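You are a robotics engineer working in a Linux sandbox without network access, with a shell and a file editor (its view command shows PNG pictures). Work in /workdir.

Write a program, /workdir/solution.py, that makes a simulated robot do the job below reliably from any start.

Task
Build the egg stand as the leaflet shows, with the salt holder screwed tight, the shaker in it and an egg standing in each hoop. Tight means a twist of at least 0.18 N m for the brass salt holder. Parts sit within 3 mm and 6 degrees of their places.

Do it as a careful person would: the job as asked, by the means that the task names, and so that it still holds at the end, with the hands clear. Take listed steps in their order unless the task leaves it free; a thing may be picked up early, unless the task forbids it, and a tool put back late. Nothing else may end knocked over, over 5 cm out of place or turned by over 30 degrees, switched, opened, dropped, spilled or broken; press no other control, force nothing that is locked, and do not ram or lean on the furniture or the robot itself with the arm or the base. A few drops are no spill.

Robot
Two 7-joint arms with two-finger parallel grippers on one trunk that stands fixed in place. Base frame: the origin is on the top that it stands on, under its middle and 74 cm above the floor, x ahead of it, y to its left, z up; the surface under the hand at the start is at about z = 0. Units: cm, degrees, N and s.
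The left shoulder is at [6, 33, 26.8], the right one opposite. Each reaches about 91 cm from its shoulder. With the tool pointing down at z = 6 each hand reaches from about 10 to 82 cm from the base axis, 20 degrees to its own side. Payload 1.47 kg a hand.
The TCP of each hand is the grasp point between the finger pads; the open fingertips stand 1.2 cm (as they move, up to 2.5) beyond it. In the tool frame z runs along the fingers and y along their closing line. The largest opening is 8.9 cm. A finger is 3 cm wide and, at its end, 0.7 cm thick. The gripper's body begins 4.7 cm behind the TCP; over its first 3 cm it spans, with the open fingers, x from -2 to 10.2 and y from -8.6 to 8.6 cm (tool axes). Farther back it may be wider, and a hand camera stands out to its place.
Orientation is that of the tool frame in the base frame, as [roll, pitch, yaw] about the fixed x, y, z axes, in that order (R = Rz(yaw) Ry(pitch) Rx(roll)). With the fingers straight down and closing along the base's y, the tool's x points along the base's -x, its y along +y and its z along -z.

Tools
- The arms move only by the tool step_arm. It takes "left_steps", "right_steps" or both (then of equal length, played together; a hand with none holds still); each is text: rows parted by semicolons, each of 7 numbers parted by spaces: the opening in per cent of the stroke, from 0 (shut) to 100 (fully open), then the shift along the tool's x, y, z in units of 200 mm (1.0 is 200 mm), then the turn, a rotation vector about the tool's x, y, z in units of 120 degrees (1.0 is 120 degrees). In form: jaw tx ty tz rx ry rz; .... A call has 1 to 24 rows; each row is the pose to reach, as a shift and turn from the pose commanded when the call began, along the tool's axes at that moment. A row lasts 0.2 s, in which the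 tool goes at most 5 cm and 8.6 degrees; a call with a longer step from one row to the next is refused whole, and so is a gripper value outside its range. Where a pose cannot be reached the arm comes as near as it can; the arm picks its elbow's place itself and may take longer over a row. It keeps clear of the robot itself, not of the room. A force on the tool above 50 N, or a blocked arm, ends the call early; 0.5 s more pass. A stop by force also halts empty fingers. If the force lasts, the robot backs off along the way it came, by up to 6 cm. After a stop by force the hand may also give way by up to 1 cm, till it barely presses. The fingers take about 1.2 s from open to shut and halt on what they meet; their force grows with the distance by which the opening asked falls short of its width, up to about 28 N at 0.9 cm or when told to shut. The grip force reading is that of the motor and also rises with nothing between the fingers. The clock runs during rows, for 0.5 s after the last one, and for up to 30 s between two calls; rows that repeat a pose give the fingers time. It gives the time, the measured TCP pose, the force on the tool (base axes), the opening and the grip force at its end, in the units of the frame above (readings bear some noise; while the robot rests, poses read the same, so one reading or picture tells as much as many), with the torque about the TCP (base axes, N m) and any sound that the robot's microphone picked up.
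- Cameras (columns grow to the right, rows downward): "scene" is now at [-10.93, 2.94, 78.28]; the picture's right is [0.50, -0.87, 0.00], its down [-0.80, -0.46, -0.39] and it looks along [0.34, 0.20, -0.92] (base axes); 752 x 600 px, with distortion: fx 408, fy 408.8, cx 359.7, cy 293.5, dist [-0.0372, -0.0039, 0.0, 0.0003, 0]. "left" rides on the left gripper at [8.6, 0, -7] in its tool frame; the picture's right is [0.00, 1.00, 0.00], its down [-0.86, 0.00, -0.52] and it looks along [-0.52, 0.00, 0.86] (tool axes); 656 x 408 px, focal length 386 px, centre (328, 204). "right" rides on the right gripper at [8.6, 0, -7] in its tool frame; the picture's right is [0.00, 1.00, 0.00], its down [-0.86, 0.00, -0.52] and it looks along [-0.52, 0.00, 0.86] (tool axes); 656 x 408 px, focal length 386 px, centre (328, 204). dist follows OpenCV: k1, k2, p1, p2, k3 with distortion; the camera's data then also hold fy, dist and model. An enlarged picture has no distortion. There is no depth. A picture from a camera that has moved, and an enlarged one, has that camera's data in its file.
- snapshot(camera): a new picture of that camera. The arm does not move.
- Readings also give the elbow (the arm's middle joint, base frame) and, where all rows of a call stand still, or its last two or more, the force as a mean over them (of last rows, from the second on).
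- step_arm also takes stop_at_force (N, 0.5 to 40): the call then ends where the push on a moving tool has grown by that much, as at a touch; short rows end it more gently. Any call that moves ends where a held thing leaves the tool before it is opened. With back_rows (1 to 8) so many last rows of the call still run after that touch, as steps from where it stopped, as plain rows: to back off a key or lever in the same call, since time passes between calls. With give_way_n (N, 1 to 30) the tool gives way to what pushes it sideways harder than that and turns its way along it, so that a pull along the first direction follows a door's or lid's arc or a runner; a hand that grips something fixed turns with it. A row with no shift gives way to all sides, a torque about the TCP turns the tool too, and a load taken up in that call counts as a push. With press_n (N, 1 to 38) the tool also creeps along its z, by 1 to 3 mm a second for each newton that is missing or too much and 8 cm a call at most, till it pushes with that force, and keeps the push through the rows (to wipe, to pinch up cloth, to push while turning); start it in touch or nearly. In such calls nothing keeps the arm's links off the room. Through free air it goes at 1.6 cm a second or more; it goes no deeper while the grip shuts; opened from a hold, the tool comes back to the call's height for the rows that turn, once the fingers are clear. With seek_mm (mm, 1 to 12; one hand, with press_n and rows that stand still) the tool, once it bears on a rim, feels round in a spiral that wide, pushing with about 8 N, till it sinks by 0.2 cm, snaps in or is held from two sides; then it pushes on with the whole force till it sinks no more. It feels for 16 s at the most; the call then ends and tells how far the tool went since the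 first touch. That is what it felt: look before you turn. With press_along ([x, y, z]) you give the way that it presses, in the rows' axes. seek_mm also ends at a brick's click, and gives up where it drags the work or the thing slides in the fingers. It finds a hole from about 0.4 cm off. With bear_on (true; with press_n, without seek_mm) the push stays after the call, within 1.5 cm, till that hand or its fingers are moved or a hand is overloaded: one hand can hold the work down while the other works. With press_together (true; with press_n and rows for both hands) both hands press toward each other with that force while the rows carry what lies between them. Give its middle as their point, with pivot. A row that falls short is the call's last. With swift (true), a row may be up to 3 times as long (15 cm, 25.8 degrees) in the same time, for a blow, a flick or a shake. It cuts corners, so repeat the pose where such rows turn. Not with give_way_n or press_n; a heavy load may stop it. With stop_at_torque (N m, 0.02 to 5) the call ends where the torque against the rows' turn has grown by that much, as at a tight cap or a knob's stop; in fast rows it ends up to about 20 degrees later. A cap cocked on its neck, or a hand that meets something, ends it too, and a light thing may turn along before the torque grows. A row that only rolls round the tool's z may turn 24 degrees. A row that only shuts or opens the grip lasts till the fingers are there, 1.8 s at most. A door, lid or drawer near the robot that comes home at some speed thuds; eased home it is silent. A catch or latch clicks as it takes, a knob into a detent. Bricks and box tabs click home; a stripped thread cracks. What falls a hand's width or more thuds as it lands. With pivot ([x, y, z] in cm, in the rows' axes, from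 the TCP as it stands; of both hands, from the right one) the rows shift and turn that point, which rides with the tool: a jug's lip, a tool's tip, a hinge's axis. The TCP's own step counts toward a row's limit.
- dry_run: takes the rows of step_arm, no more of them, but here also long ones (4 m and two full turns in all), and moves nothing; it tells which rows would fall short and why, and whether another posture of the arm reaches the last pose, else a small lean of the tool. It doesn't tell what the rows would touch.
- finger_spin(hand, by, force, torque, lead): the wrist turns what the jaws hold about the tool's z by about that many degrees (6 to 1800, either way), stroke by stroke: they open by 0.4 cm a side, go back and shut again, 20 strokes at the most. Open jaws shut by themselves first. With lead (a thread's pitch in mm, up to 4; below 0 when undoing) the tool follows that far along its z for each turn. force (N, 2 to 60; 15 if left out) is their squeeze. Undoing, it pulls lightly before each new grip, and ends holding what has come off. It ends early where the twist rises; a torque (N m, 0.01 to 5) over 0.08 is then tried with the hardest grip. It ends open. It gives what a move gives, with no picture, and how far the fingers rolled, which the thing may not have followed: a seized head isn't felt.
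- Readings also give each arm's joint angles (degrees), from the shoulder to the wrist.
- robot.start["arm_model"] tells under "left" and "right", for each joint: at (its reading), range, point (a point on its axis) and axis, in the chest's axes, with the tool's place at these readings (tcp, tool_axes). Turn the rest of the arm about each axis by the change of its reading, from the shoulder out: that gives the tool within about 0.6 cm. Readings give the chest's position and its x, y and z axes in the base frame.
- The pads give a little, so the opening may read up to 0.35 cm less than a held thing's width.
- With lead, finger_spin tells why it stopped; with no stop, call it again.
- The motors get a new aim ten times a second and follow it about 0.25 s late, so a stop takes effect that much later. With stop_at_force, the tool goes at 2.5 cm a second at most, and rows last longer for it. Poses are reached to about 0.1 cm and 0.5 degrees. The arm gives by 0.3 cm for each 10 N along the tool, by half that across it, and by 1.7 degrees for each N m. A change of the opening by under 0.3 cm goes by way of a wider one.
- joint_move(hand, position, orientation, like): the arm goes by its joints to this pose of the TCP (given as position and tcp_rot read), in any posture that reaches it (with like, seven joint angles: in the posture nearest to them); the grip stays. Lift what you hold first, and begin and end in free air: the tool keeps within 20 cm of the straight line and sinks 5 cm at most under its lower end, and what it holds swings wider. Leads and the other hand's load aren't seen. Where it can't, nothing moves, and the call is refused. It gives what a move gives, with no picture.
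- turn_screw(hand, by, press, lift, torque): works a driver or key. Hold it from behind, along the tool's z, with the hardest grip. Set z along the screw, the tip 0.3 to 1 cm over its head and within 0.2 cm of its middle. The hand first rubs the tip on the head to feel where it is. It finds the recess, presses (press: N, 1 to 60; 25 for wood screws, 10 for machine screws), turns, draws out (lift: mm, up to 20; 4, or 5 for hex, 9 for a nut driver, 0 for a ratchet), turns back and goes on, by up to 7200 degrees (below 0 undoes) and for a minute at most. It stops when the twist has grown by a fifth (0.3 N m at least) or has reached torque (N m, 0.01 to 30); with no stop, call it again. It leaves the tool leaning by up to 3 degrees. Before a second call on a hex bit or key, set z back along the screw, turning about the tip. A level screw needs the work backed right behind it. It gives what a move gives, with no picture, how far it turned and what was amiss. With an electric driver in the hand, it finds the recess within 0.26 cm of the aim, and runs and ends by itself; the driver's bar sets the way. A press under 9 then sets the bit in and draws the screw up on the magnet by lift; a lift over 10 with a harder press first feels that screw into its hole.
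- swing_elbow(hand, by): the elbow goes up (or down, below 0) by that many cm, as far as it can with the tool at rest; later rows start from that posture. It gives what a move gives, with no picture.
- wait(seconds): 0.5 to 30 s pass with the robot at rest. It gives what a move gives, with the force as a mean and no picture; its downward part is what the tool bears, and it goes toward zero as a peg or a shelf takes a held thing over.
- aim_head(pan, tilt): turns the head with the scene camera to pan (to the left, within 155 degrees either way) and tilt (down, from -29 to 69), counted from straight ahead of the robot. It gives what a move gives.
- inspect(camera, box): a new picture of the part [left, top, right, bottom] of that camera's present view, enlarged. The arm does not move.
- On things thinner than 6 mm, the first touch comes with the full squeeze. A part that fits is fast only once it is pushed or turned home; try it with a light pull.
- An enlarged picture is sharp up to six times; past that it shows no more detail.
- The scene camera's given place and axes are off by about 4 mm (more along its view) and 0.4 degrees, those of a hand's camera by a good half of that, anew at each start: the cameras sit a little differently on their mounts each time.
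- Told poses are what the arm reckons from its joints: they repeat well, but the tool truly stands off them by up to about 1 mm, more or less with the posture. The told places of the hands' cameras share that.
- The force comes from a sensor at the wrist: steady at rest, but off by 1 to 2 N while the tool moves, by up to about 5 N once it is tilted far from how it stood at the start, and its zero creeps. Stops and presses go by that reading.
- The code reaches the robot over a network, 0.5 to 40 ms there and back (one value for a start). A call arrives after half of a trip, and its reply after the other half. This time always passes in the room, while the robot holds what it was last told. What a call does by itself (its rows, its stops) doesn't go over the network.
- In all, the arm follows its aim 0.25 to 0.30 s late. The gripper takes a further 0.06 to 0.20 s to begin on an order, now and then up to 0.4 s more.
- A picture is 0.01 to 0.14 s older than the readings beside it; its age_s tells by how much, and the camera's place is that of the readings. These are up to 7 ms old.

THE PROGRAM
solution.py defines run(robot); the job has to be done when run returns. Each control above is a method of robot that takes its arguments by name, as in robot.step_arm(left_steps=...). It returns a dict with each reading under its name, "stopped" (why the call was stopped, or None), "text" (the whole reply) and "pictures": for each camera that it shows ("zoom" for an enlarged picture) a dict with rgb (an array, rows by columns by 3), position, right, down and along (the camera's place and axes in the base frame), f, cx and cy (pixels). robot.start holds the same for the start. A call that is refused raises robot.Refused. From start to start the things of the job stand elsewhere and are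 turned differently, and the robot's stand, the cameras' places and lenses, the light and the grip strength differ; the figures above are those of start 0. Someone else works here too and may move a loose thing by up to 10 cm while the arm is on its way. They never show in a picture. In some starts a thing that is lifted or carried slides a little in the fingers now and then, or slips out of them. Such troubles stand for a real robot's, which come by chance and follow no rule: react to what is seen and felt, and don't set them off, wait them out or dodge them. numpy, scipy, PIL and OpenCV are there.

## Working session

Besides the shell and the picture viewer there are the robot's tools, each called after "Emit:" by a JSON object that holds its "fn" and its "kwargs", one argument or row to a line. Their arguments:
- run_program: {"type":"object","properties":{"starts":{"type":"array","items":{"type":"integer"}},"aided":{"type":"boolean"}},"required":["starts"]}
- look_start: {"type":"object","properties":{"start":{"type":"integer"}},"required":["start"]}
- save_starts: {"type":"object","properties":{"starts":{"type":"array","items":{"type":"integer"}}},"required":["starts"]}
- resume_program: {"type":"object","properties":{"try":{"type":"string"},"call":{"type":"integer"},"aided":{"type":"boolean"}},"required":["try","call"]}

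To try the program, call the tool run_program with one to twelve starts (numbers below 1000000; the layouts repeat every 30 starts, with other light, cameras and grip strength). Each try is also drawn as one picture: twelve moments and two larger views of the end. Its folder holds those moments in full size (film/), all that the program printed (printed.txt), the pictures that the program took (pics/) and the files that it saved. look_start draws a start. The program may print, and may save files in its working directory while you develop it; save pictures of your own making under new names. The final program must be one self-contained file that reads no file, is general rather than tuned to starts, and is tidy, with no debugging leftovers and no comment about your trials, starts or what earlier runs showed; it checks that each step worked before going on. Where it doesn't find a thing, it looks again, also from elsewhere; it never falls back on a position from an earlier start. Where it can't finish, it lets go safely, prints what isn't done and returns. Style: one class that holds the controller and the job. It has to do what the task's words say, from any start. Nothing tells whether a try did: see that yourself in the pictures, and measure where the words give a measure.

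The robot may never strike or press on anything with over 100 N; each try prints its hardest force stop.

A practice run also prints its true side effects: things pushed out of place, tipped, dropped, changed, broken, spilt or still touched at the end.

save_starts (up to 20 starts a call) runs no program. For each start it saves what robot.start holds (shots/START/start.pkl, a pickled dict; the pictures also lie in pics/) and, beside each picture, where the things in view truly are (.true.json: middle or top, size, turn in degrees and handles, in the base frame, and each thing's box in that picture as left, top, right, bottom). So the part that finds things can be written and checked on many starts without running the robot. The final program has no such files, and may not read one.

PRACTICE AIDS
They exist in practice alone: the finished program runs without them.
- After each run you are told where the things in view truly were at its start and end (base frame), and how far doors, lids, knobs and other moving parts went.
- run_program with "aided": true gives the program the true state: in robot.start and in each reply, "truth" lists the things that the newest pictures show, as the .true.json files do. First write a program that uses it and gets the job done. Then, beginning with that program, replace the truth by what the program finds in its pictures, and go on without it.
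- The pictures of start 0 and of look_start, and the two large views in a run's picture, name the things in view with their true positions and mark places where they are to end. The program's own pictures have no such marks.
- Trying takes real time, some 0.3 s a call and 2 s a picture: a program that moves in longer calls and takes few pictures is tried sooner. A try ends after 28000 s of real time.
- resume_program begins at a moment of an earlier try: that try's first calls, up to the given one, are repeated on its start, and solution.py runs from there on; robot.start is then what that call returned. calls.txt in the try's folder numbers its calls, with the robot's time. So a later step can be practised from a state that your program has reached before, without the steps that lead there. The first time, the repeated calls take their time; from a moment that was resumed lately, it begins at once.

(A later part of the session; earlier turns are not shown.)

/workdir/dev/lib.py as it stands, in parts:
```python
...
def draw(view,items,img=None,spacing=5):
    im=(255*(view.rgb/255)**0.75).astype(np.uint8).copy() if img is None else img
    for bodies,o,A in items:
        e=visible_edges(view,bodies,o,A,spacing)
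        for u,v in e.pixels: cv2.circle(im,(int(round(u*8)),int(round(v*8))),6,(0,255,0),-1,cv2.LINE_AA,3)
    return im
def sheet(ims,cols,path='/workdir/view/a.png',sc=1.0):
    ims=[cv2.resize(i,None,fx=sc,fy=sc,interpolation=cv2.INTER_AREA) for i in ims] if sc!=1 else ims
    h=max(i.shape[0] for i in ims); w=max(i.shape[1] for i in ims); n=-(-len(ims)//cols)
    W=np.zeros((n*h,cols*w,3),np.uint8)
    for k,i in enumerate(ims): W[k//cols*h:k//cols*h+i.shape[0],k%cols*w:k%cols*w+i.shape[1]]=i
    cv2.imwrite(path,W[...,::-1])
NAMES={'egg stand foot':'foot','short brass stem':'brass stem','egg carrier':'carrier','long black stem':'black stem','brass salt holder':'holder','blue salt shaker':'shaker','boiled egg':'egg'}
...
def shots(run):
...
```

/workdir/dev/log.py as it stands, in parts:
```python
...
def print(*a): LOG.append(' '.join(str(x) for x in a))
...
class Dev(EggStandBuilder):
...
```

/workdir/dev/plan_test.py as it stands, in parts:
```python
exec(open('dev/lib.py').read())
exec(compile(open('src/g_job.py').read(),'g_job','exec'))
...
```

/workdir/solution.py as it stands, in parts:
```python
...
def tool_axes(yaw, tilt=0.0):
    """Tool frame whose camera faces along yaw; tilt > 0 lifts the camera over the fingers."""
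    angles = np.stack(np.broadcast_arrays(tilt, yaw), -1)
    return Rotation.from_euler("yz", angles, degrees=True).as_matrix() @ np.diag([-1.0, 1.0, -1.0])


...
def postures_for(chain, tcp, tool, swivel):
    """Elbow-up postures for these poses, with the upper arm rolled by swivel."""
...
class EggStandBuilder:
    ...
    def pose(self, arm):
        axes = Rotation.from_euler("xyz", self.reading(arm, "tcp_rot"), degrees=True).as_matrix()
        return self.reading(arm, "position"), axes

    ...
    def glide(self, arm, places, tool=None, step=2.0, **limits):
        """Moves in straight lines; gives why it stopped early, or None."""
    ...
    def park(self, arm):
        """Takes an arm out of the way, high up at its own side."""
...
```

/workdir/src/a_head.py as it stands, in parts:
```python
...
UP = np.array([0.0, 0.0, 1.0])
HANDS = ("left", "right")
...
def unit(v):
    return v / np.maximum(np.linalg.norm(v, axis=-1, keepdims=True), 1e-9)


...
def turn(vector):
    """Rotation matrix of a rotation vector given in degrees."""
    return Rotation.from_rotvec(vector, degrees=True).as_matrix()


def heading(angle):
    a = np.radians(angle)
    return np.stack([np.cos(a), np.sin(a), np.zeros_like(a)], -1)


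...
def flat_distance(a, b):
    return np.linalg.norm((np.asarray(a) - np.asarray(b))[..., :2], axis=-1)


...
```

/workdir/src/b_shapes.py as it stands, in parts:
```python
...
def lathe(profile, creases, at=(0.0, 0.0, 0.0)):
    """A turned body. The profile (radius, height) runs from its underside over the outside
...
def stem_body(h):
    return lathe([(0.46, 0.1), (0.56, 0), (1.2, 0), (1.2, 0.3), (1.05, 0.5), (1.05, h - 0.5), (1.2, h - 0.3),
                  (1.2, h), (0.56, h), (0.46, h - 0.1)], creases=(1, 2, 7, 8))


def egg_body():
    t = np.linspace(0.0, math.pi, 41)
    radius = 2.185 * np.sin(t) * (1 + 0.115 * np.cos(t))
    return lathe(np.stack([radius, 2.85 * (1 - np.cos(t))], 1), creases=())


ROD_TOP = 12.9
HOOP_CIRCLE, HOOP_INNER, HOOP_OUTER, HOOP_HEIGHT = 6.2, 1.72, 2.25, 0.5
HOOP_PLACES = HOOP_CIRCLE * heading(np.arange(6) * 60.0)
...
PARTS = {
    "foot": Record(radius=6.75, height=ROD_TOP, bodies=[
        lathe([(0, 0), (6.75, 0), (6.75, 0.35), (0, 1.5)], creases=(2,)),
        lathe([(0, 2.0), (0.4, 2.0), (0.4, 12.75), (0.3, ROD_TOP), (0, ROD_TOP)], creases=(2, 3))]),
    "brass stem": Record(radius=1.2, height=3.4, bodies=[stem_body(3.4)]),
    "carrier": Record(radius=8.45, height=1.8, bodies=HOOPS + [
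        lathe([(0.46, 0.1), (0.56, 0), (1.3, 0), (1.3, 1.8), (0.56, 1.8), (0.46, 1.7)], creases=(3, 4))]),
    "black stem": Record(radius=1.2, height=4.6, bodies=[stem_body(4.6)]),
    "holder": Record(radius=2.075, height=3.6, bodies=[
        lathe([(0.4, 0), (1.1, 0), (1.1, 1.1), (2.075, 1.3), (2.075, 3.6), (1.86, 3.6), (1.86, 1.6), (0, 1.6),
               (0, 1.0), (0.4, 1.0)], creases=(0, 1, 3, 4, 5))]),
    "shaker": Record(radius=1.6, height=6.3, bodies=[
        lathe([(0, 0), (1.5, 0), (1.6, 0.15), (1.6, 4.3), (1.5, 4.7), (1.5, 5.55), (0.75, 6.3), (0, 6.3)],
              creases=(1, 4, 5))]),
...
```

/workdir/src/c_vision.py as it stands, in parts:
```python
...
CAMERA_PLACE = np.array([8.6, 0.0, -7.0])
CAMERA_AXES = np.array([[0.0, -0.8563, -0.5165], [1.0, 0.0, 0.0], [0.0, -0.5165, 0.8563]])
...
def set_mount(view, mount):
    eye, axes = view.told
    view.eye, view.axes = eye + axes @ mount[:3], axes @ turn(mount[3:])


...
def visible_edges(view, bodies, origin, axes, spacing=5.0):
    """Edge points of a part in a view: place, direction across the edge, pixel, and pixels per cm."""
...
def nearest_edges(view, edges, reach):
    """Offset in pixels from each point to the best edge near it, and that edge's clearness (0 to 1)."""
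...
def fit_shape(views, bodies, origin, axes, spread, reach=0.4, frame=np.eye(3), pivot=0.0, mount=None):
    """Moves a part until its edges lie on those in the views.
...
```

```bash
cd /workdir && grep -hE "calib|REFUSED|NO WAY|POSTURE|Error" runs/010*/log.txt; rm -f view/a.png; cat > /tmp/q.py <<'E'
exec(open('dev/lib.py').read())
V=[v for v in shots('010_start41') if v.d.by=='look']; print(len(V),[round(v.f) for v in V])
ims=[cv2.resize((255*(v.rgb/255)**0.7).astype(np.uint8)[:,124:532],(200,200),interpolation=cv2.INTER_AREA) for v in V]
for i,im in enumerate(ims): cv2.putText(im,str(i),(3,15),0,0.5,(255,0,0),1)
sheet(ims[:56],8)
E
python3 /tmp/q.py
```

```text
3 POSTURE [-19.   5.   5.  82.  -1.  93. -24.] [-9.0, 4.7, -5.6, 82.5, -0.1, 92.8, -24.8]
4 POSTURE [-70.  -5.   0.  94.   0.  91.  90.] [-59.3, -4.8, -10.4, 93.9, -0.7, 90.7, 90.5]
calib right [-0.21  0.24  0.24  0.77 -0.03  0.04] 0.9344127178192139 foot [38.55  5.17  6.5 ] tilt 0.0 err [ 0.15 -0.03 -0.  ] truetilt 0
30 POSTURE [-13.   2.   2. 104.  -0.  75.  -5.] [1.4, 1.5, -12.2, 104.0, 0.0, 74.5, -5.8]
31 POSTURE [-70.  -5.   0.  94.   0.  91.  90.] [-60.8, -4.6, -9.1, 93.7, -0.6, 90.9, 90.3]
calib left [ 0.03  0.13  0.18  0.65 -0.1  -0.04] 0.9592514038085938 foot [38.59  5.    6.5 ] tilt 0.0 err [ 0.19 -0.2  -0.  ] truetilt 0
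76 REFUSED joint_move it found no way there; nothing moved
77 REFUSED joint_move it found no way there; nothing moved
78 REFUSED joint_move it found no way there; nothing moved
NO WAY left [71.8 37.2  0.7 87.6 14.1 75.2 31.5] [114.  13. -35. 124.  13.  42. 150.]
89 POSTURE [  23.    0.    0.  110.    0.   70. -159.] [43.6, 0.0, -20.7, 110.0, 0.1, 69.9, -158.8]
NO WAY left [  22.6   28.    69.8  101.1  -22.9   81.  -156.4] [ 30.  32.  70. 124. -72.  63. 122.]
NO WAY left [  22.6   28.    69.8  101.1  -22.9   81.  -156.4] [ 89.   8.   0. 134. -52.  30.  99.]
NO WAY left [  22.6   28.    69.8  101.1  -22.9   81.  -156.4] [ 83.   6.   0. 139. -58.  18.  87.]
94 REFUSED joint_move it found no way there; nothing moved
NO WAY left [  22.6   28.    69.8  101.1  -22.9   81.  -156.4] [ 122.  -26.  -35.  147.  -28.   44. -144.]
95 REFUSED joint_move it found no way there; nothing moved
157 POSTURE [-16.   1.   0. 133.   5.  48.  61.] [-6.7, 1.1, -9.0, 133.0, 4.8, 47.8, 61.2]
calib right [-0.08  0.28  0.09  0.65 -0.15 -0.07] 0.9617516398429871 foot [42.16  5.09  6.42] tilt 0.0 err [-0.04 -0.01 -0.08] truetilt 0
31 POSTURE [-13.   5.   2.  95.  -0.  79. -29.] [-4.1, 5.5, -8.3, 94.9, 0.8, 79.8, -29.9]
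35 POSTURE [ 38.   0.   0. 123.   0.  56. 128.] [6.6, 0.0, 30.8, 123.4, 0.2, 56.6, 127.3]
37 POSTURE [ 38.   0.   0. 123.   0.  56.   8.] [7.7, 0.1, 30.0, 123.4, 0.1, 56.6, 7.8]
39 POSTURE [  38.    0.    0.  123.    0.   56. -112.] [8.6, 0.1, 29.1, 123.5, -0.1, 56.5, -112.3]
calib left [-0.08  0.29  0.44  0.73 -0.17 -0.08] 0.9507173299789429 foot [42.08  5.17  6.42] tilt 0.0 err [-0.12  0.07 -0.08] truetilt 0
NO WAY left [ 30.4  28.   68.9 124.1 -57.4  71.9 142. ] [ 118.  -47.  -35.  158.  -37.   55. -141.]
3 POSTURE [-20.   4.   6.  83.  -1.  93. -24.] [-9.3, 4.2, -5.1, 83.1, -0.6, 92.6, -24.4]
calib right [-0.03 -0.05 -0.09  0.79 -0.08 -0.05] 0.9497559070587158 foot [36.91 13.37  6.46] tilt 0.0 err [ 0.01 -0.03 -0.04] truetilt 0
32 POSTURE [-70.  -1.   0.  82.   0. 100.  90.] [-42.1, -1.6, -27.3, 81.8, -0.8, 99.6, 90.6]
calib left [ 0.12  0.1  -0.1   0.72  0.33  0.13] 0.9337471723556519 foot [36.85 13.55  6.46] tilt 0.0 err [-0.05  0.15 -0.04] truetilt 0
44 POSTURE [ 45.   3.   0. 119.  -9.  70. -31.] [56.1, 3.1, -11.8, 119.0, -7.7, 69.6, -32.2]
50 POSTURE [ 66.  -0. -35. 119.  -2.  78. 101.] [57.5, 0.2, -26.4, 118.8, -1.7, 77.9, 100.8]
150 REFUSED joint_move it found no way there; nothing moved
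156 REFUSED joint_move it found no way there; nothing moved
47 [719, 623, 719, 719, 954, 1078, 768, 1543, 1543, 1543, 1543, 1323, 1543, 1332, 1543, 1543, 1543, 601, 530, 603, 833, 579, 879, 1272, 1086, 1272, 1543, 1202, 1543, 1003, 852, 1008, 1506, 955, 1543, 1086, 926, 1086, 1543, 1033, 1543, 1514, 1280, 1506, 1543, 1431, 1543]
```

View /workdir/view/a.png

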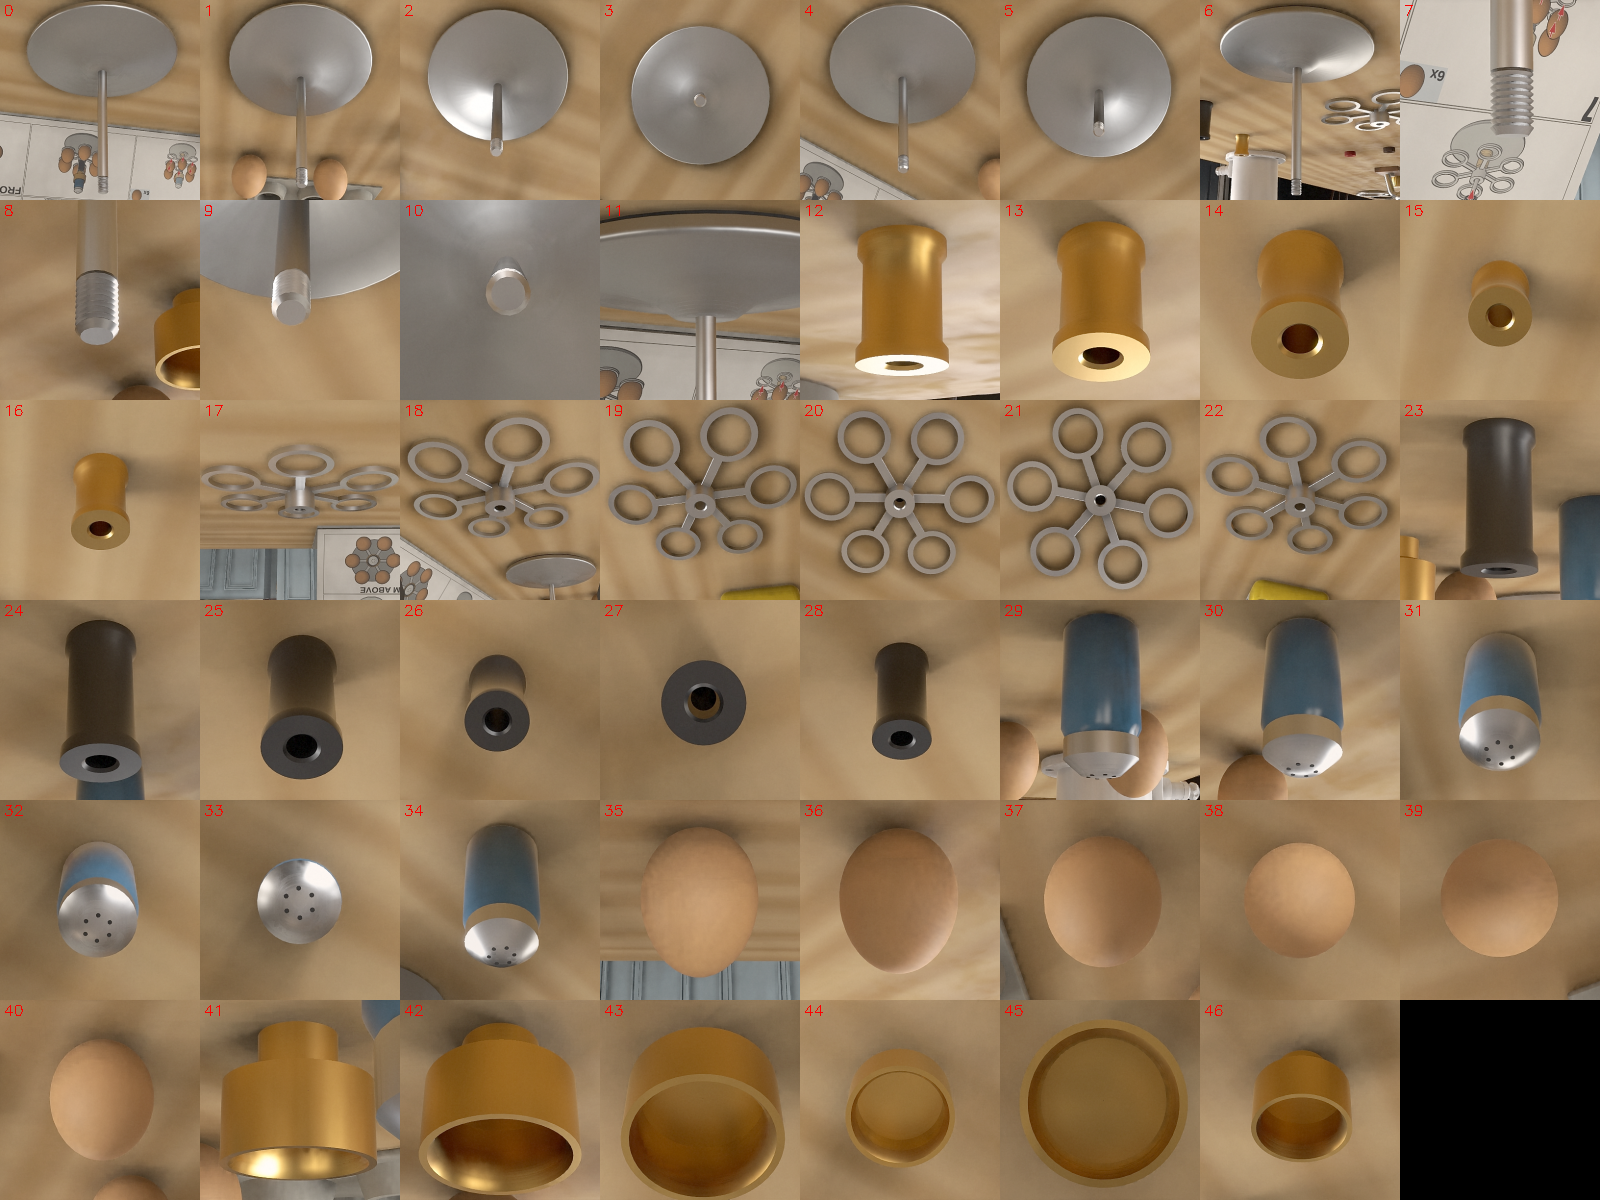

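```bash
cd /workdir && cat > dev/bundle.py <<'E'
exec(open('dev/lib.py').read())
P0=dict(fR=6.75,fh=0.3,fb=0.12,fbh=0.45,rr=0.4,rc=12.75,rt=0.3,rtop=12.9,
 sR=1.17,sw=1.03,sf=0.25,sg=0.5,sc=0.54,sb=3.4,sk=4.6,
 hi=1.72,ho=2.25,hh=0.5,hz=0.0,hC=6.2,ur=1.3,uh=1.8,uc=0.54,
 n=1.1,nh=1.1,cR=2.07,cz=1.2,ch=3.6,ci=1.86,
 kR=1.6,kb=0.15,kz=4.3,kc=1.5,kz2=4.7,kz3=5.55,kt=0.75,kh=6.3,
 eR=2.185,ek=0.115,e2=0.0,eH=5.7,e0=0.0)
def prof(p,kind):
    p=Record(**p)
    if kind=='foot': return [([(0,0),(p.fR,0),(p.fR,p.fh),(p.fR-p.fb,p.fbh),(1.3,2.0),(0,2.0)],(),(0,0,0),True),([(0,2),(p.rr,2),(p.rr,p.rc),(p.rt,p.rtop),(0,p.rtop)],(3,),(0,0,0),False)]
    if 'stem' in kind:
        h=p.sb if kind[1]=='r' else p.sk
        return [([(0.44,0.1),(p.sc,0),(p.sR,0),(p.sR,p.sf),(p.sw,p.sg),(p.sw,h-p.sg),(p.sR,h-p.sf),(p.sR,h),(p.sc,h),(0.44,h-0.1)],(1,2,7,8),(0,0,0),False)]
    if kind=='carrier': return [([(p.hi,p.hz),(p.ho,p.hz),(p.ho,p.hh),(p.hi,p.hh)],(2,3),p.hC*heading(60.*k),False) for k in range(6)]+[([(0.44,0.1),(p.uc,0),(p.ur,0),(p.ur,p.uh),(p.uc,p.uh),(0.44,p.uh-0.1)],(3,4),(0,0,0),False)]
    if kind=='holder': return [([(0.4,0),(p.n,0),(p.n,p.nh),(p.cR,p.cz),(p.cR,p.ch),(p.ci,p.ch),(p.ci,1.6),(0,1.6),(0,1.0),(0.4,1.0)],(0,1,3,4,5),(0,0,0),False)]
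    if kind=='shaker': return [([(0,0),(p.kR-0.1,0),(p.kR,p.kb),(p.kR,p.kz),(p.kc,p.kz2),(p.kc,p.kz3),(p.kt,p.kh),(0,p.kh)],(1,4,5),(0,0,0),False)]
    t=np.linspace(0,math.pi,41)
    return [(np.stack([p.eR*np.sin(t)*(1+p.ek*np.cos(t)+p.e2*np.cos(t)**2),p.e0+(p.eH-p.e0)/2*(1-np.cos(t))],1),(),(0,0,0),False)]
def bodies(p,kind): return [lathe(pr,cr if not (sharp and not cr) else (99,),at) for pr,cr,at,sharp in prof(p,kind)]
names=list(P0); x={('p',k):v for k,v in P0.items()}; prior={('p',k):(v,0.15) for k,v in P0.items()}
for k in('rtop','sb','sk','uh','ch','kh','eH'): prior['p',k]=(P0[k],0.03)
prior['p','fR']=(6.75,0.015)
obs=[]
for run in ('010_start41','010_start50','010_start53'):
    for i,v in enumerate(shots(run)):
        if v.d.by not in('look','calibrate') or v.d.hand!='left': continue
        T=[t for t in v.d.truth if t['name'] in NAMES]
        if not T: continue
        t=[t for t in T if NAMES[t['name']]=='foot'][0] if v.d.by=='calibrate' else min(T,key=lambda t:flat_distance(t['centre'],v.d.aim))
        if v.d.by=='look' and flat_distance(t['centre'],v.d.aim)>1: continue
        key=(run,t['name'],tuple(t['centre'][:2]))
        for j,(val,s) in enumerate([(t['centre'][0],.04),(t['centre'][1],.04),(t['yaw'],.5)]): x[key,j]=val; prior[key,j]=(val,s)
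        for j in range(6): x[run,j]=0; prior[run,j]=(0,.3 if j<3 else .5)
        for j in range(6): x[(run,i),j]=0; prior[(run,i),j]=(0,.05 if j<3 else .05)
        obs.append((run,i,v,key,NAMES[t['name']]))
K={k:i for i,k in enumerate(x)}; X=np.array(list(x.values()),float); M=np.array([prior[k][0] for k in x]); S=np.array([prior[k][1] for k in x])
def g(a,n): return X[[K[a,j] for j in range(n)]]
def setup(o,B):
    run,i,v,key,kind=o; set_mount(v,g(run,6)); d=g((run,i),6); v.eye=v.eye+d[:3]; v.axes=turn(d[3:])@v.axes
    px,py,yaw=g(key,3); return np.array([px,py,0]),turn(yaw*UP)
for it,win in enumerate([0.6,0.5,0.35,0.25,0.15,0.1,0.07,0.05,0.04,0.04,0.04]):
    p={k:X[K['p',k]] for k in names}; B={k:bodies(p,k) for k in PARTS}; H=np.diag(S**-2.); b=(M-X)/S**2; res={}
    D={k:[(n,[(np.array(a[0],float)-np.array(c[0],float),np.array(a[2])-np.array(c[2])) for a,c in zip(prof({**p,n:p[n]+1e-3},k),prof(p,k))]) for n in names] for k in PARTS}
    for o in obs:
        run,i,v,key,kind=o; org,A=setup(o,B); e=visible_edges(v,B[kind],org,A,5)
        if len(e.points)<8: continue
        pix=max(2,int(round(win*np.median(e.scale)))); off,cl=nearest_edges(v,e,pix); miss=off/e.scale; wd=max(1,pix/3)/e.scale
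        J=np.zeros((len(off),len(X))); loc=(e.points-org)@A; acr=e.across@A
        best=np.full(len(loc),9.); which=np.zeros((len(loc),3))
        for bi,bd in enumerate(B[kind]):
            q=loc-bd.at; rh=np.stack([np.hypot(q[:,0],q[:,1]),q[:,2]],1); a=bd.profile[:-1]; d=np.diff(bd.profile,axis=0)
            t=(((rh[:,None]-a)*d).sum(-1)/(d*d).sum(-1).clip(1e-9)).clip(0,1); dist=np.linalg.norm(rh[:,None]-a-t[...,None]*d,axis=-1); s=dist.argmin(1); r=np.arange(len(s)); m=dist[r,s]<best
            best[m]=dist[r,s][m]; which[m]=np.stack([np.full(len(s),bi),s,t[r,s]],1)[m]
        if it>=3:
          for n,dd in D[kind]:
            for bi,(dp,da) in enumerate(dd):
                m=which[:,0]==bi
                if not m.any() or not(np.abs(dp).max()>0 or np.abs(da).max()>0): continue
                s=which[m,1].astype(int); t=which[m,2:]; dv=dp[s]*(1-t)+dp[s+1]*t; out=unit((loc[m]-B[kind][bi].at)*[1,1,0])
                J[m,K['p',n]]=((out*dv[:,:1]+UP*dv[:,1:]+da)*acr[m]).sum(1)/1e-3
        J[:,K[key,0]],J[:,K[key,1]]=e.across[:,0],e.across[:,1]
        if kind=='carrier': J[:,K[key,2]]=np.radians(np.cross(e.points-org,e.across))[:,2]
        mom=-np.radians(np.cross(e.points-v.eye,e.across))
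        J[:,[K[run,j] for j in range(6)]]=np.hstack([-e.across@v.axes,mom@v.axes]); J[:,[K[(run,i),j] for j in range(6)]]=np.hstack([-e.across,mom])
        w=0.1*cl/(1+(miss/wd/(2 if it<8 else 1))**2)**2/wd**2; nz=np.flatnonzero(np.abs(J).sum(0)); Jn=J[:,nz]
        H[np.ix_(nz,nz)]+=(Jn.T*w)@Jn; b[nz]+=(Jn.T*w)@miss; res.setdefault(kind,[]).append(np.mean(cl*(np.abs(off)<1.5)))
    X+=np.linalg.solve(H,b)
    if it in(3,10): print(it,{k:round(np.mean(r),2) for k,r in res.items()})
sd=np.sqrt(np.diag(np.linalg.inv(H)))
print(' '.join(f"{k}={X[K['p',k]]:.3f}({sd[K['p',k]]*1000:.0f})" for k in names))
for run in ('010_start41','010_start50','010_start53'): print(run,g(run,6),sd[[K[run,j] for j in range(6)]])
dv=np.array([g((o[0],o[1]),6) for o in obs]); print('view shifts mean',dv.mean(0),'sd',dv.std(0))
p={k:X[K['p',k]] for k in names}; B={k:bodies(p,k) for k in PARTS}; ims=[]
for o in obs:
    if o[0]=='010_start41' and o[2].d.by=='look':
        org,A=setup(o,B); ims.append(draw(o[2],[(B[o[4]],org,A)],spacing=9)[:,124:532])
sheet([ims[i] for i in (0,2,7,9,11,12,14,17,18,23,29,31,35,41,43)],5,sc=0.8)
pickle.dump(p,open('/tmp/p.pkl','wb'))
E
rm -f view/a.png; time python3 dev/bundle.py
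```

```text
3 {'foot': np.float32(0.55), 'brass stem': np.float32(0.31), 'carrier': np.float32(0.81), 'black stem': np.float32(0.41), 'shaker': np.float32(0.56), 'egg': np.float32(0.5), 'holder': np.float32(0.3)}
10 {'foot': np.float32(0.84), 'brass stem': np.float32(0.8), 'carrier': np.float32(0.89), 'black stem': np.float32(0.85), 'shaker': np.float32(0.92), 'egg': np.float32(0.92), 'holder': np.float32(0.94)}
fR=6.749(6) fh=0.545(7) fb=0.045(32) fbh=0.519(14) rr=0.400(1) rc=12.707(19) rt=0.299(3) rtop=12.872(14) sR=1.200(2) sw=1.046(2) sf=0.235(17) sg=0.737(19) sc=0.455(3) sb=3.400(6) sk=4.601(8) hi=1.729(3) ho=2.258(3) hh=0.377(15) hz=-0.023(16) hC=6.210(6) ur=1.307(6) uh=1.785(16) uc=0.421(15) n=1.103(6) nh=1.100(150) cR=2.047(3) cz=1.399(7) ch=3.605(8) ci=1.842(3) kR=1.603(3) kb=0.147(15) kz=4.390(36) kc=1.482(2) kz2=4.765(10) kz3=5.574(10) kt=0.704(30) kh=6.253(22) eR=2.200(4) ek=0.072(5) e2=-0.002(8) eH=5.675(18) e0=-0.048(24)
010_start41 [ 0.005 -0.056  0.021  0.045 -0.071  0.012] [0.017 0.014 0.026 0.028 0.036 0.042]
010_start50 [-0.081  0.106  0.094  0.039 -0.131 -0.152] [0.017 0.015 0.026 0.029 0.037 0.045]
010_start53 [ 0.166 -0.118 -0.354 -0.017  0.261  0.182] [0.017 0.016 0.026 0.032 0.037 0.05 ]
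view shifts mean [ 0.002  0.001 -0.001  0.004  0.003 -0.   ] sd [0.027 0.032 0.033 0.019 0.018 0.008]
real	0m19.902s
user	0m19.225s
sys	0m0.995s
```

View /workdir/view/a.png

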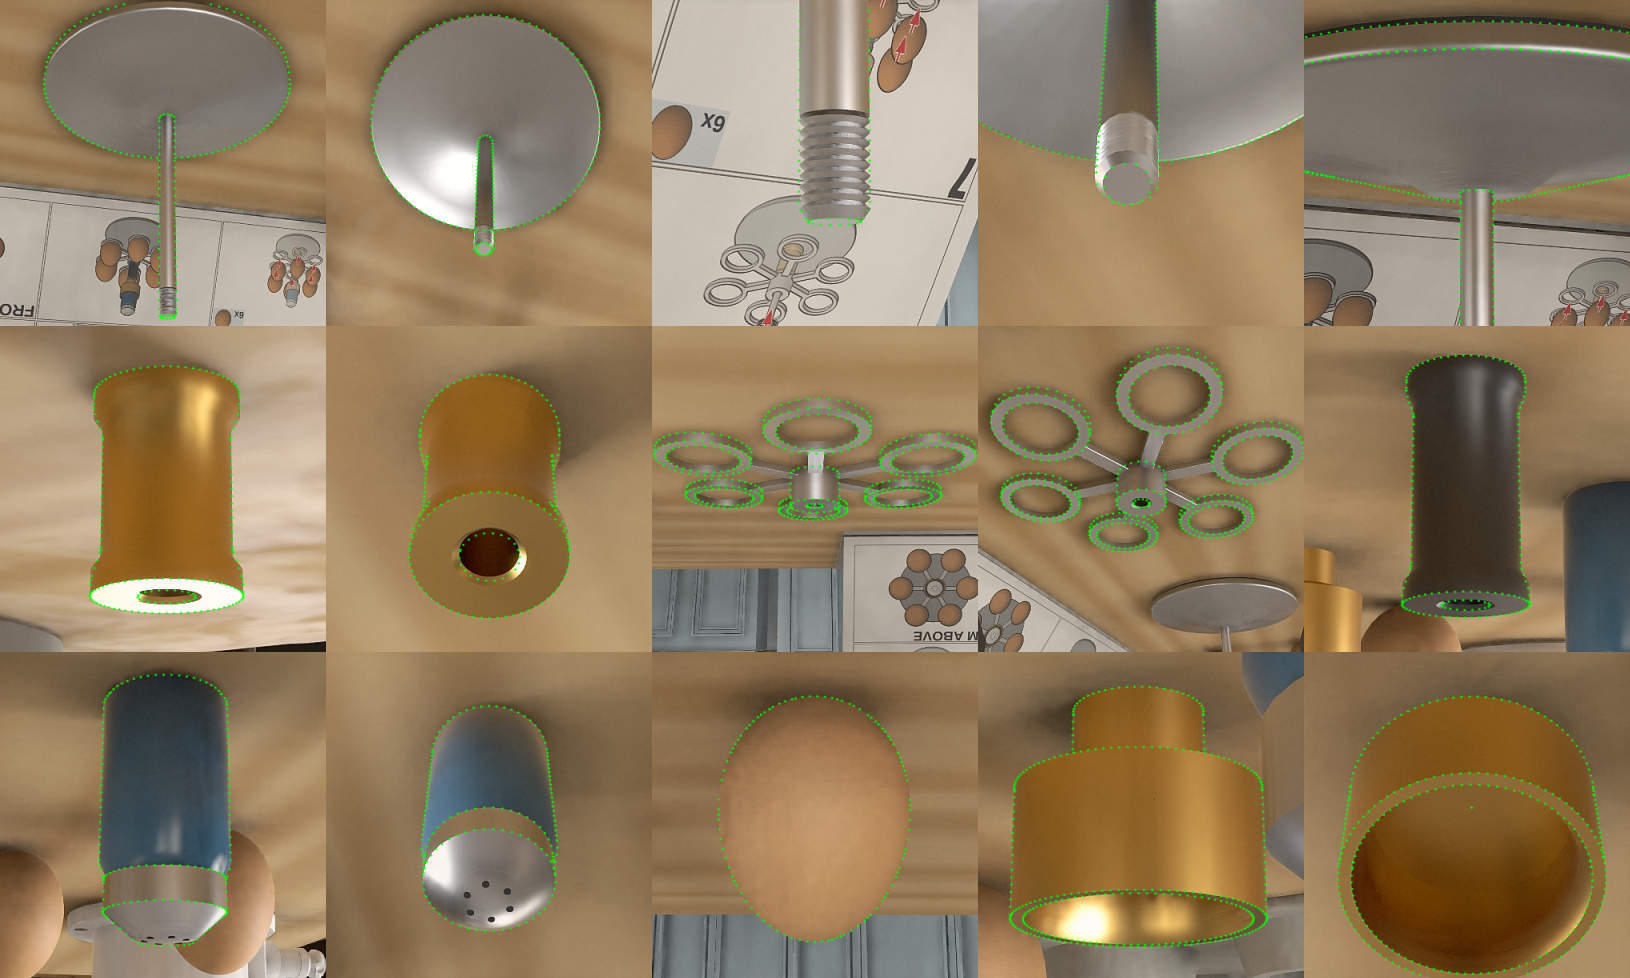

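```bash
cd /workdir && python3 - <<'E'
s=open('src/b_shapes.py').read()
s=s.replace('''    return lathe([(0.46, 0.1), (0.56, 0), (1.2, 0), (1.2, 0.3), (1.05, 0.5), (1.05, h - 0.5), (1.2, h - 0.3),
                  (1.2, h), (0.56, h), (0.46, h - 0.1)], creases=(1, 2, 7, 8))''','''    return lathe([(0.44, 0.1), (0.54, 0), (1.2, 0), (1.2, 0.3), (1.05, 0.65), (1.05, h - 0.65), (1.2, h - 0.3),
                  (1.2, h), (0.54, h), (0.44, h - 0.1), (0.44, h - 0.2)], creases=(0, 2, 7, 9))''')
s=s.replace('radius = 2.185 * np.sin(t) * (1 + 0.115 * np.cos(t))','radius = 2.2 * np.sin(t) * (1 + 0.075 * np.cos(t))')
s=s.replace('= 6.2, 1.72, 2.25, 0.5','= 6.2, 1.725, 2.255, 0.4')
s=s.replace('''        lathe([(0, 0), (6.75, 0), (6.75, 0.35), (0, 1.5)], creases=(2,)),
        lathe([(0, 2.0), (0.4, 2.0), (0.4, 12.75), (0.3, ROD_TOP), (0, ROD_TOP)], creases=(2, 3))]),''','''        lathe([(0, 0), (6.75, 0), (6.75, 0.53), (0, 2.0)], creases=(2,)),
        lathe([(0, 2.0), (0.4, 2.0), (0.4, 12.72), (0.3, ROD_TOP), (0, ROD_TOP)], creases=(3,))]),''')
s=s.replace('''        lathe([(0.46, 0.1), (0.56, 0), (1.3, 0), (1.3, 1.8), (0.56, 1.8), (0.46, 1.7)], creases=(3, 4))]),''','''        lathe([(0.44, 0), (1.3, 0), (1.3, 1.8), (0.54, 1.8), (0.44, 1.7), (0.44, 1.6)], creases=(2, 4))]),''')
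s=s.replace('''"holder": Record(radius=2.075, height=3.6, bodies=[
        lathe([(0.4, 0), (1.1, 0), (1.1, 1.1), (2.075, 1.3), (2.075, 3.6), (1.86, 3.6), (1.86, 1.6), (0, 1.6),''','''"holder": Record(radius=2.05, height=3.6, bodies=[
        lathe([(0.4, 0), (1.1, 0), (1.1, 1.4), (2.05, 1.4), (2.05, 3.6), (1.845, 3.6), (1.845, 1.7), (0, 1.7),''')
s=s.replace('''(1.6, 4.3), (1.5, 4.7), (1.5, 5.55), (0.75, 6.3), (0, 6.3)]''','''(1.6, 4.4), (1.48, 4.77), (1.48, 5.58), (0.7, 6.28), (0, 6.28)]''')
open('src/b_shapes.py','w').write(s)
E
cat > /tmp/q.py <<'E'
exec(open('dev/lib.py').read())
ref={'010_start41':[0.005,-0.056,0.021,0.045,-0.071,0.012],'010_start50':[-0.081,0.106,0.094,0.039,-0.131,-0.152],'010_start53':[0.166,-0.118,-0.354,-0.017,0.261,0.182]}
for run in ref:
    V=[v for v in shots(run) if v.d.hand=='left']; C=[v for v in V if v.d.by=='calibrate']; L=[v for v in V if v.d.by=='look']
    F=V[-1].d.stand.origin*[1,1,0]
    for name,vs in (('3 spins',C),('spins+e45',C+[L[1]]),('spins+e88,e30',C+[L[0],L[3]]),('looks',L[:4]),('spins+rod',C+[v for v in L if v.f>1500][1:3])):
        m=np.zeros(6); o=F.copy()
        for v in vs: set_mount(v,m)
        for reach in(1.5,0.4): o,_,sup=fit_shape(vs,PARTS['foot'].bodies,o,np.eye(3),[1,1,.02,0,0,0],reach,mount=m)
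        d=m-ref[run]; err=lambda P:CAMERA_AXES@(d[:3]+np.cross(np.radians(d[3:]),CAMERA_AXES.T@(P-CAMERA_PLACE)))
        print(run,name.ljust(14),m,round(sup,2),'held',err(np.array([0,0,2.])),'hover',err(np.array([0,0,9.])))
E
python3 /tmp/q.py; grep -B3 -A1 REFUSED runs/010*/log.txt | cut -c1-200 | head -10; sed -n 70,80p runs/010_start41/calls.txt | cut -c1-330
```

```text
010_start41 3 spins        [ 0.031 -0.015  0.055  0.223 -0.107 -0.045] 0.96 held [-0.025  0.021  0.035] hover [-0.003  0.014  0.035]
010_start41 spins+e45      [ 0.085 -0.028  0.025  0.174 -0.312  0.388] 0.92 held [-0.005  0.011  0.008] hover [0.01  0.01  0.008]
010_start41 spins+e88,e30  [ 0.019  0.028 -0.053  0.18  -0.093  0.065] 0.92 held [-0.012  0.007 -0.087] hover [ 0.004  0.008 -0.087]
010_start41 looks          [ 0.051  0.024 -0.067  0.163 -0.172  0.116] 0.84 held [-0.005  0.02  -0.099] hover [ 0.01   0.016 -0.099]
010_start41 spins+rod      [ 0.042 -0.043  0.004  0.115 -0.118 -0.284] 0.96 held [ 0.008  0.041 -0.011] hover [ 0.017  0.017 -0.011]
010_start50 3 spins        [-0.082  0.172  0.242  0.29  -0.175 -0.083] 0.95 held [-0.093 -0.013  0.13 ] hover [-0.062 -0.014  0.13 ]
010_start50 spins+e45      [-0.108  0.17   0.226  0.278 -0.098 -0.126] 0.91 held [-0.086 -0.022  0.116] hover [-0.057 -0.017  0.116]
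010_start50 spins+e88,e30  [-0.127  0.183  0.133  0.204 -0.017 -0.299] 0.91 held [-0.06  -0.015  0.018] hover [-0.04  -0.012  0.018]
010_start50 looks          [-0.065  0.185  0.076  0.191 -0.173 -0.09 ] 0.86 held [-0.034  0.004 -0.034] hover [-0.016  0.003 -0.034]
010_start50 spins+rod      [-0.123  0.147  0.166  0.156 -0.005 -0.422] 0.96 held [-0.054 -0.002  0.058] hover [-0.039 -0.006  0.058]
010_start53 3 spins        [ 0.13  -0.044 -0.265  0.253  0.318  0.124] 0.94 held [-0.067 -0.021  0.078] hover [-0.034 -0.019  0.078]
010_start53 spins+e45      [ 0.036 -0.049 -0.286  0.235  0.618 -0.267] 0.9 held [-0.055 -0.033  0.06 ] hover [-0.024 -0.023  0.06 ]
010_start53 spins+e88,e30  [ 0.102 -0.071 -0.395  0.048  0.423 -0.024] 0.89 held [-0.009 -0.02  -0.049] hover [-0.001 -0.016 -0.049]
010_start53 looks          [ 0.304  0.032 -0.361  0.311 -0.014  0.354] 0.8 held [-0.073  0.071 -0.034] hover [-0.033  0.053 -0.034]
010_start53 spins+rod      [ 0.249 -0.057 -0.313  0.165 -0.063  0.722] 0.95 held [-0.045 -0.012  0.031] hover [-0.023 -0.012  0.031]
runs/010_start41/log.txt-31 POSTURE [-70.  -5.   0.  94.   0.  91.  90.] [-60.8, -4.6, -9.1, 93.7, -0.6, 90.9, 90.3]
runs/010_start41/log.txt-calib left [ 0.03  0.13  0.18  0.65 -0.1  -0.04] 0.9592514038085938 foot [38.59  5.    6.5 ] tilt 0.0 err [ 0.19 -0.2  -0.  ] truetilt 0
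runs/010_start41/log.txt-survey [('brass stem', [14.0, -18.0], 1.0, 0), ('carrier', [39.0, -16.0], 1.0, 0), ('black stem', [20.0, -2.0], 1.0, 0), ('shaker', [14.0, 4.0], 1.0, 0), ('egg', [47.0, 41.0],
runs/010_start41/log.txt:76 REFUSED joint_move it found no way there; nothing moved
runs/010_start41/log.txt:77 REFUSED joint_move it found no way there; nothing moved
runs/010_start41/log.txt:78 REFUSED joint_move it found no way there; nothing moved
runs/010_start41/log.txt-NO WAY left [71.8 37.2  0.7 87.6 14.1 75.2 31.5] [114.  13. -35. 124.  13.  42. 150.]
--
runs/010_start41/log.txt-NO WAY left [  22.6   28.    69.8  101.1  -22.9   81.  -156.4] [ 30.  32.  70. 124. -72.  63. 122.]
runs/010_start41/log.txt-NO WAY left [  22.6   28.    69.8  101.1  -22.9   81.  -156.4] [ 89.   8.   0. 134. -52.  30.  99.]
70 137.1 s joint_move
71 137.1 s inspect
72 138.3 s joint_move
73 140.2 s joint_move
74 142.0 s joint_move
75 142.1 s inspect
76 145.3 s joint_move
77 146.8 s joint_move
78 147.7 s joint_move
79 147.8 s inspect
80 149.5 s joint_move
```

```bash
cd /workdir && cat > /tmp/q.py <<'E'
exec(open('dev/lib.py').read())
ref={'010_start41':[0.005,-0.056,0.021,0.045,-0.071,0.012],'010_start50':[-0.081,0.106,0.094,0.039,-0.131,-0.152],'010_start53':[0.166,-0.118,-0.354,-0.017,0.261,0.182]}
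D={}
for run in list(ref)+['009_start11','009_start22']:
    V=shots(run)
    for h in HANDS: D[run,h]=[v for v in V if v.d.hand==h and v.d.by=='calibrate'],V[-1].d.stand.origin*[1,1,0]
for name,rim,cr,top,cre in (('cur',.53,(2,),12.9,(3,)),('nocrease',.53,(9,),12.9,(3,)),('nocr 12.87',.53,(9,),12.87,(3,)),('cr 12.87',.53,(2,),12.87,(3,)),('.6',.6,(2,),12.87,(3,)),('.6no',.6,(9,),12.87,(3,)),('.5 2,3',.53,(2,),12.87,(2,3))):
    B=[lathe([(0,0),(6.75,0),(6.75,rim),(0,2.)],cr),lathe([(0,2),(.4,2),(.4,top-.16),(.3,top),(0,top)],cre)]; ms=[]; es=[]
    for (run,h),(vs,F) in D.items():
        m=np.zeros(6); o=F.copy()
        for v in vs: set_mount(v,m)
        for reach in(1.5,0.4): o,_,sup=fit_shape(vs,B,o,np.eye(3),[1,1,.02,0,0,0],reach,mount=m)
        ms.append([*m,sup])
        if h=='left' and run in ref:
            d=m-ref[run]; es.append(CAMERA_AXES@(d[:3]+np.cross(np.radians(d[3:]),CAMERA_AXES.T@([0,0,2.]-CAMERA_PLACE))))
    print(name.ljust(12),np.mean(ms,0),'sd pitch',np.std(ms,0)[3].round(2),'held err',np.array(es).round(2).tolist())
E
python3 /tmp/q.py
```

```text
cur          [-0.031  0.039  0.078  0.329 -0.065 -0.032  0.947] sd pitch 0.09 held err [[-0.03, 0.02, 0.03], [-0.1, -0.01, 0.13], [-0.07, -0.02, 0.08]]
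nocrease     [-0.031  0.037  0.068  0.328 -0.066 -0.032  0.942] sd pitch 0.09 held err [[-0.02, 0.02, 0.03], [-0.1, -0.01, 0.13], [-0.06, -0.02, 0.07]]
nocr 12.87   [-0.031  0.002  0.065  0.257 -0.066 -0.032  0.941] sd pitch 0.09 held err [[-0.0, 0.02, 0.03], [-0.08, -0.01, 0.13], [-0.04, -0.02, 0.07]]
cr 12.87     [-0.031  0.004  0.075  0.259 -0.066 -0.032  0.947] sd pitch 0.09 held err [[-0.01, 0.02, 0.04], [-0.08, -0.01, 0.13], [-0.05, -0.02, 0.08]]
.6           [-0.031 -0.043  0.01   0.094 -0.065 -0.032  0.947] sd pitch 0.09 held err [[0.04, 0.02, -0.02], [-0.03, -0.01, 0.08], [-0.0, -0.02, 0.03]]
.6no         [-0.031 -0.046 -0.005  0.091 -0.066 -0.032  0.941] sd pitch 0.09 held err [[0.05, 0.02, -0.03], [-0.03, -0.01, 0.07], [0.01, -0.02, 0.01]]
.5 2,3       [-0.031  0.005  0.076  0.261 -0.065 -0.032  0.942] sd pitch 0.09 held err [[-0.01, 0.02, 0.04], [-0.08, -0.01, 0.13], [-0.05, -0.02, 0.08]]
```

```bash
cd /workdir && sed -i 's/(6.75, 0.53), (0, 2.0)/(6.75, 0.6), (0, 2.0)/; s/^ROD_TOP = 12.9/ROD_TOP = 12.87/; s/(0.4, 12.72)/(0.4, 12.7)/' src/b_shapes.py && cat > dev/follow.py <<'E'
def follow(s):
    for arm in s.arms: s.glide(arm, s.pose(arm)[0]*[1,1,0]+40*UP, step=4.0)
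    arm=s.arms[0]; s.park(s.arms[1])
    for P,R in (((25,15,30.),tool_axes(15,30)),((30,-10,30.),tool_axes(100,0))):
        q,_=postures_for(arm.chain,np.array([P]),R[None],0)
        r=s.robot.r.joint_move(hand='left',position=list(map(float,P)),orientation=Rotation.from_matrix(R).as_euler('xyz',degrees=True).tolist(),like=q[0].tolist()); s.now.update(r)
        c=np.array(P,float)
        def show(tag): p,A=s.pose(arm); print(tag,'err',p-c,np.degrees(Rotation.from_matrix(A@R.T).as_rotvec()),'t',s.now['time'],s.now['left_joint angles'])
        show('jm')
        def mv(d,n,hold=0,**k):
            nonlocal c
            t=R.T@np.array(d,float)/20; rows=[f"100 {t[0]*f:.6f} {t[1]*f:.6f} {t[2]*f:.6f} 0 0 0" for f in [(i+1)/n for i in range(n)]+[1]*hold]
            s.now.update(s.robot.r.step_arm(left_steps='; '.join(rows),**k)); c=c+d; show(f'{d} n{n} h{hold} {k}')
        mv((0,0,0),3); mv((0,0,-4),2); mv((0,0,0),5); mv((0,0,-1.5),3,stop_at_force=5); mv((0,0,-1),10,stop_at_force=5); mv((0,0,-1),2,6)
        mv((0,0,2),2); mv((0,0,-2),2)
        for d in (0.05,0.05,0.1,-0.05,-0.05,-0.1,-0.2,0.4): mv((d,0,0),1)
        for d in (0.05,0.05,0.1,-0.05,-0.05,-0.1,-0.2,0.4): mv((0,d,0),1)
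        mv((0,0,-1),4); mv((3,0,0),2); mv((-3,0,0),2); mv((0,0,-1),4); mv((0,0,-1),4);  mv((0,0,-.3),4)
Dev.build=follow
E
cat src/*.py dev/log.py dev/follow.py > solution.py
```

```text
(no output)
```

Emit:
{"fn": "run_program", "kwargs": {
  "starts": [11],
  "aided": true
}}

```text
start 11: the program ran to its end; ended at 75 s after 66 calls; force stops 0; side effects: none; picture: runs/011_start11/film.png
truly, at the start (base frame, cm): egg stand foot middle [38.4, 5.2, 6.5], turned -172.0 degrees; short brass stem middle [14.3, -17.9, 1.7], turned 173.0 degrees; egg carrier middle [38.7, -16.4, 0.9], turned 59.0 degrees; long black stem middle [20.2, -2.2, 2.3], turned 25.0 degrees; blue salt shaker middle [14.1, 4.4, 3.2], turned 147.0 degrees; boiled egg middle [46.9, 41.1, 2.9], turned -27.0 degrees; boiled egg middle [9.1, 15.0, 2.9], turned 34.0 degrees; boiled egg middle [16.5, 20.5, 2.9], turned -81.0 degrees; boiled egg middle [42.1, 21.8, 2.9], turned 76.0 degrees; boiled egg middle [51.5, 32.9, 2.9], turned -133.0 degrees; boiled egg middle [31.7, 21.0, 2.9], turned 69.0 degrees; brass salt holder middle [21.8, 13.1, 1.8], turned 121.0 degrees; egg stand leaflet middle [61.9, 7.0, 13.3], turned -90.0 degrees; pulp egg flat middle [32.0, 33.0, 0.9], turned -90.0 degrees; yellow scrap tray middle [43.0, -36.0, 1.3], turned -90.0 degrees
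truly, at the end (base frame, cm): egg stand foot middle [38.4, 5.2, 6.5], turned -172.0 degrees; short brass stem middle [14.3, -17.9, 1.7], turned 173.0 degrees; egg carrier middle [38.7, -16.4, 0.9], turned 59.0 degrees; long black stem middle [20.2, -2.2, 2.3], turned 25.0 degrees; blue salt shaker middle [14.1, 4.4, 3.2], turned 147.0 degrees; boiled egg middle [46.9, 41.1, 2.9], turned -27.0 degrees; boiled egg middle [9.1, 15.0, 2.9], turned 34.0 degrees; boiled egg middle [16.5, 20.5, 2.9], turned -81.0 degrees; boiled egg middle [42.1, 21.8, 2.9], turned 76.0 degrees; boiled egg middle [51.5, 32.9, 2.9], turned -133.0 degrees; boiled egg middle [31.7, 21.0, 2.9], turned 69.0 degrees; brass salt holder middle [21.8, 13.1, 1.8], turned 121.0 degrees; yellow scrap tray middle [43.0, -36.0, 1.3], turned -90.0 degrees; worn brown seal middle [33.0, -39.0, 0.4], turned -90.0 degrees; new red seal middle [25.0, -39.0, 0.4], turned -90.0 degrees; egg stand leaflet middle [61.9, 7.0, 13.3], turned -90.0 degrees
```

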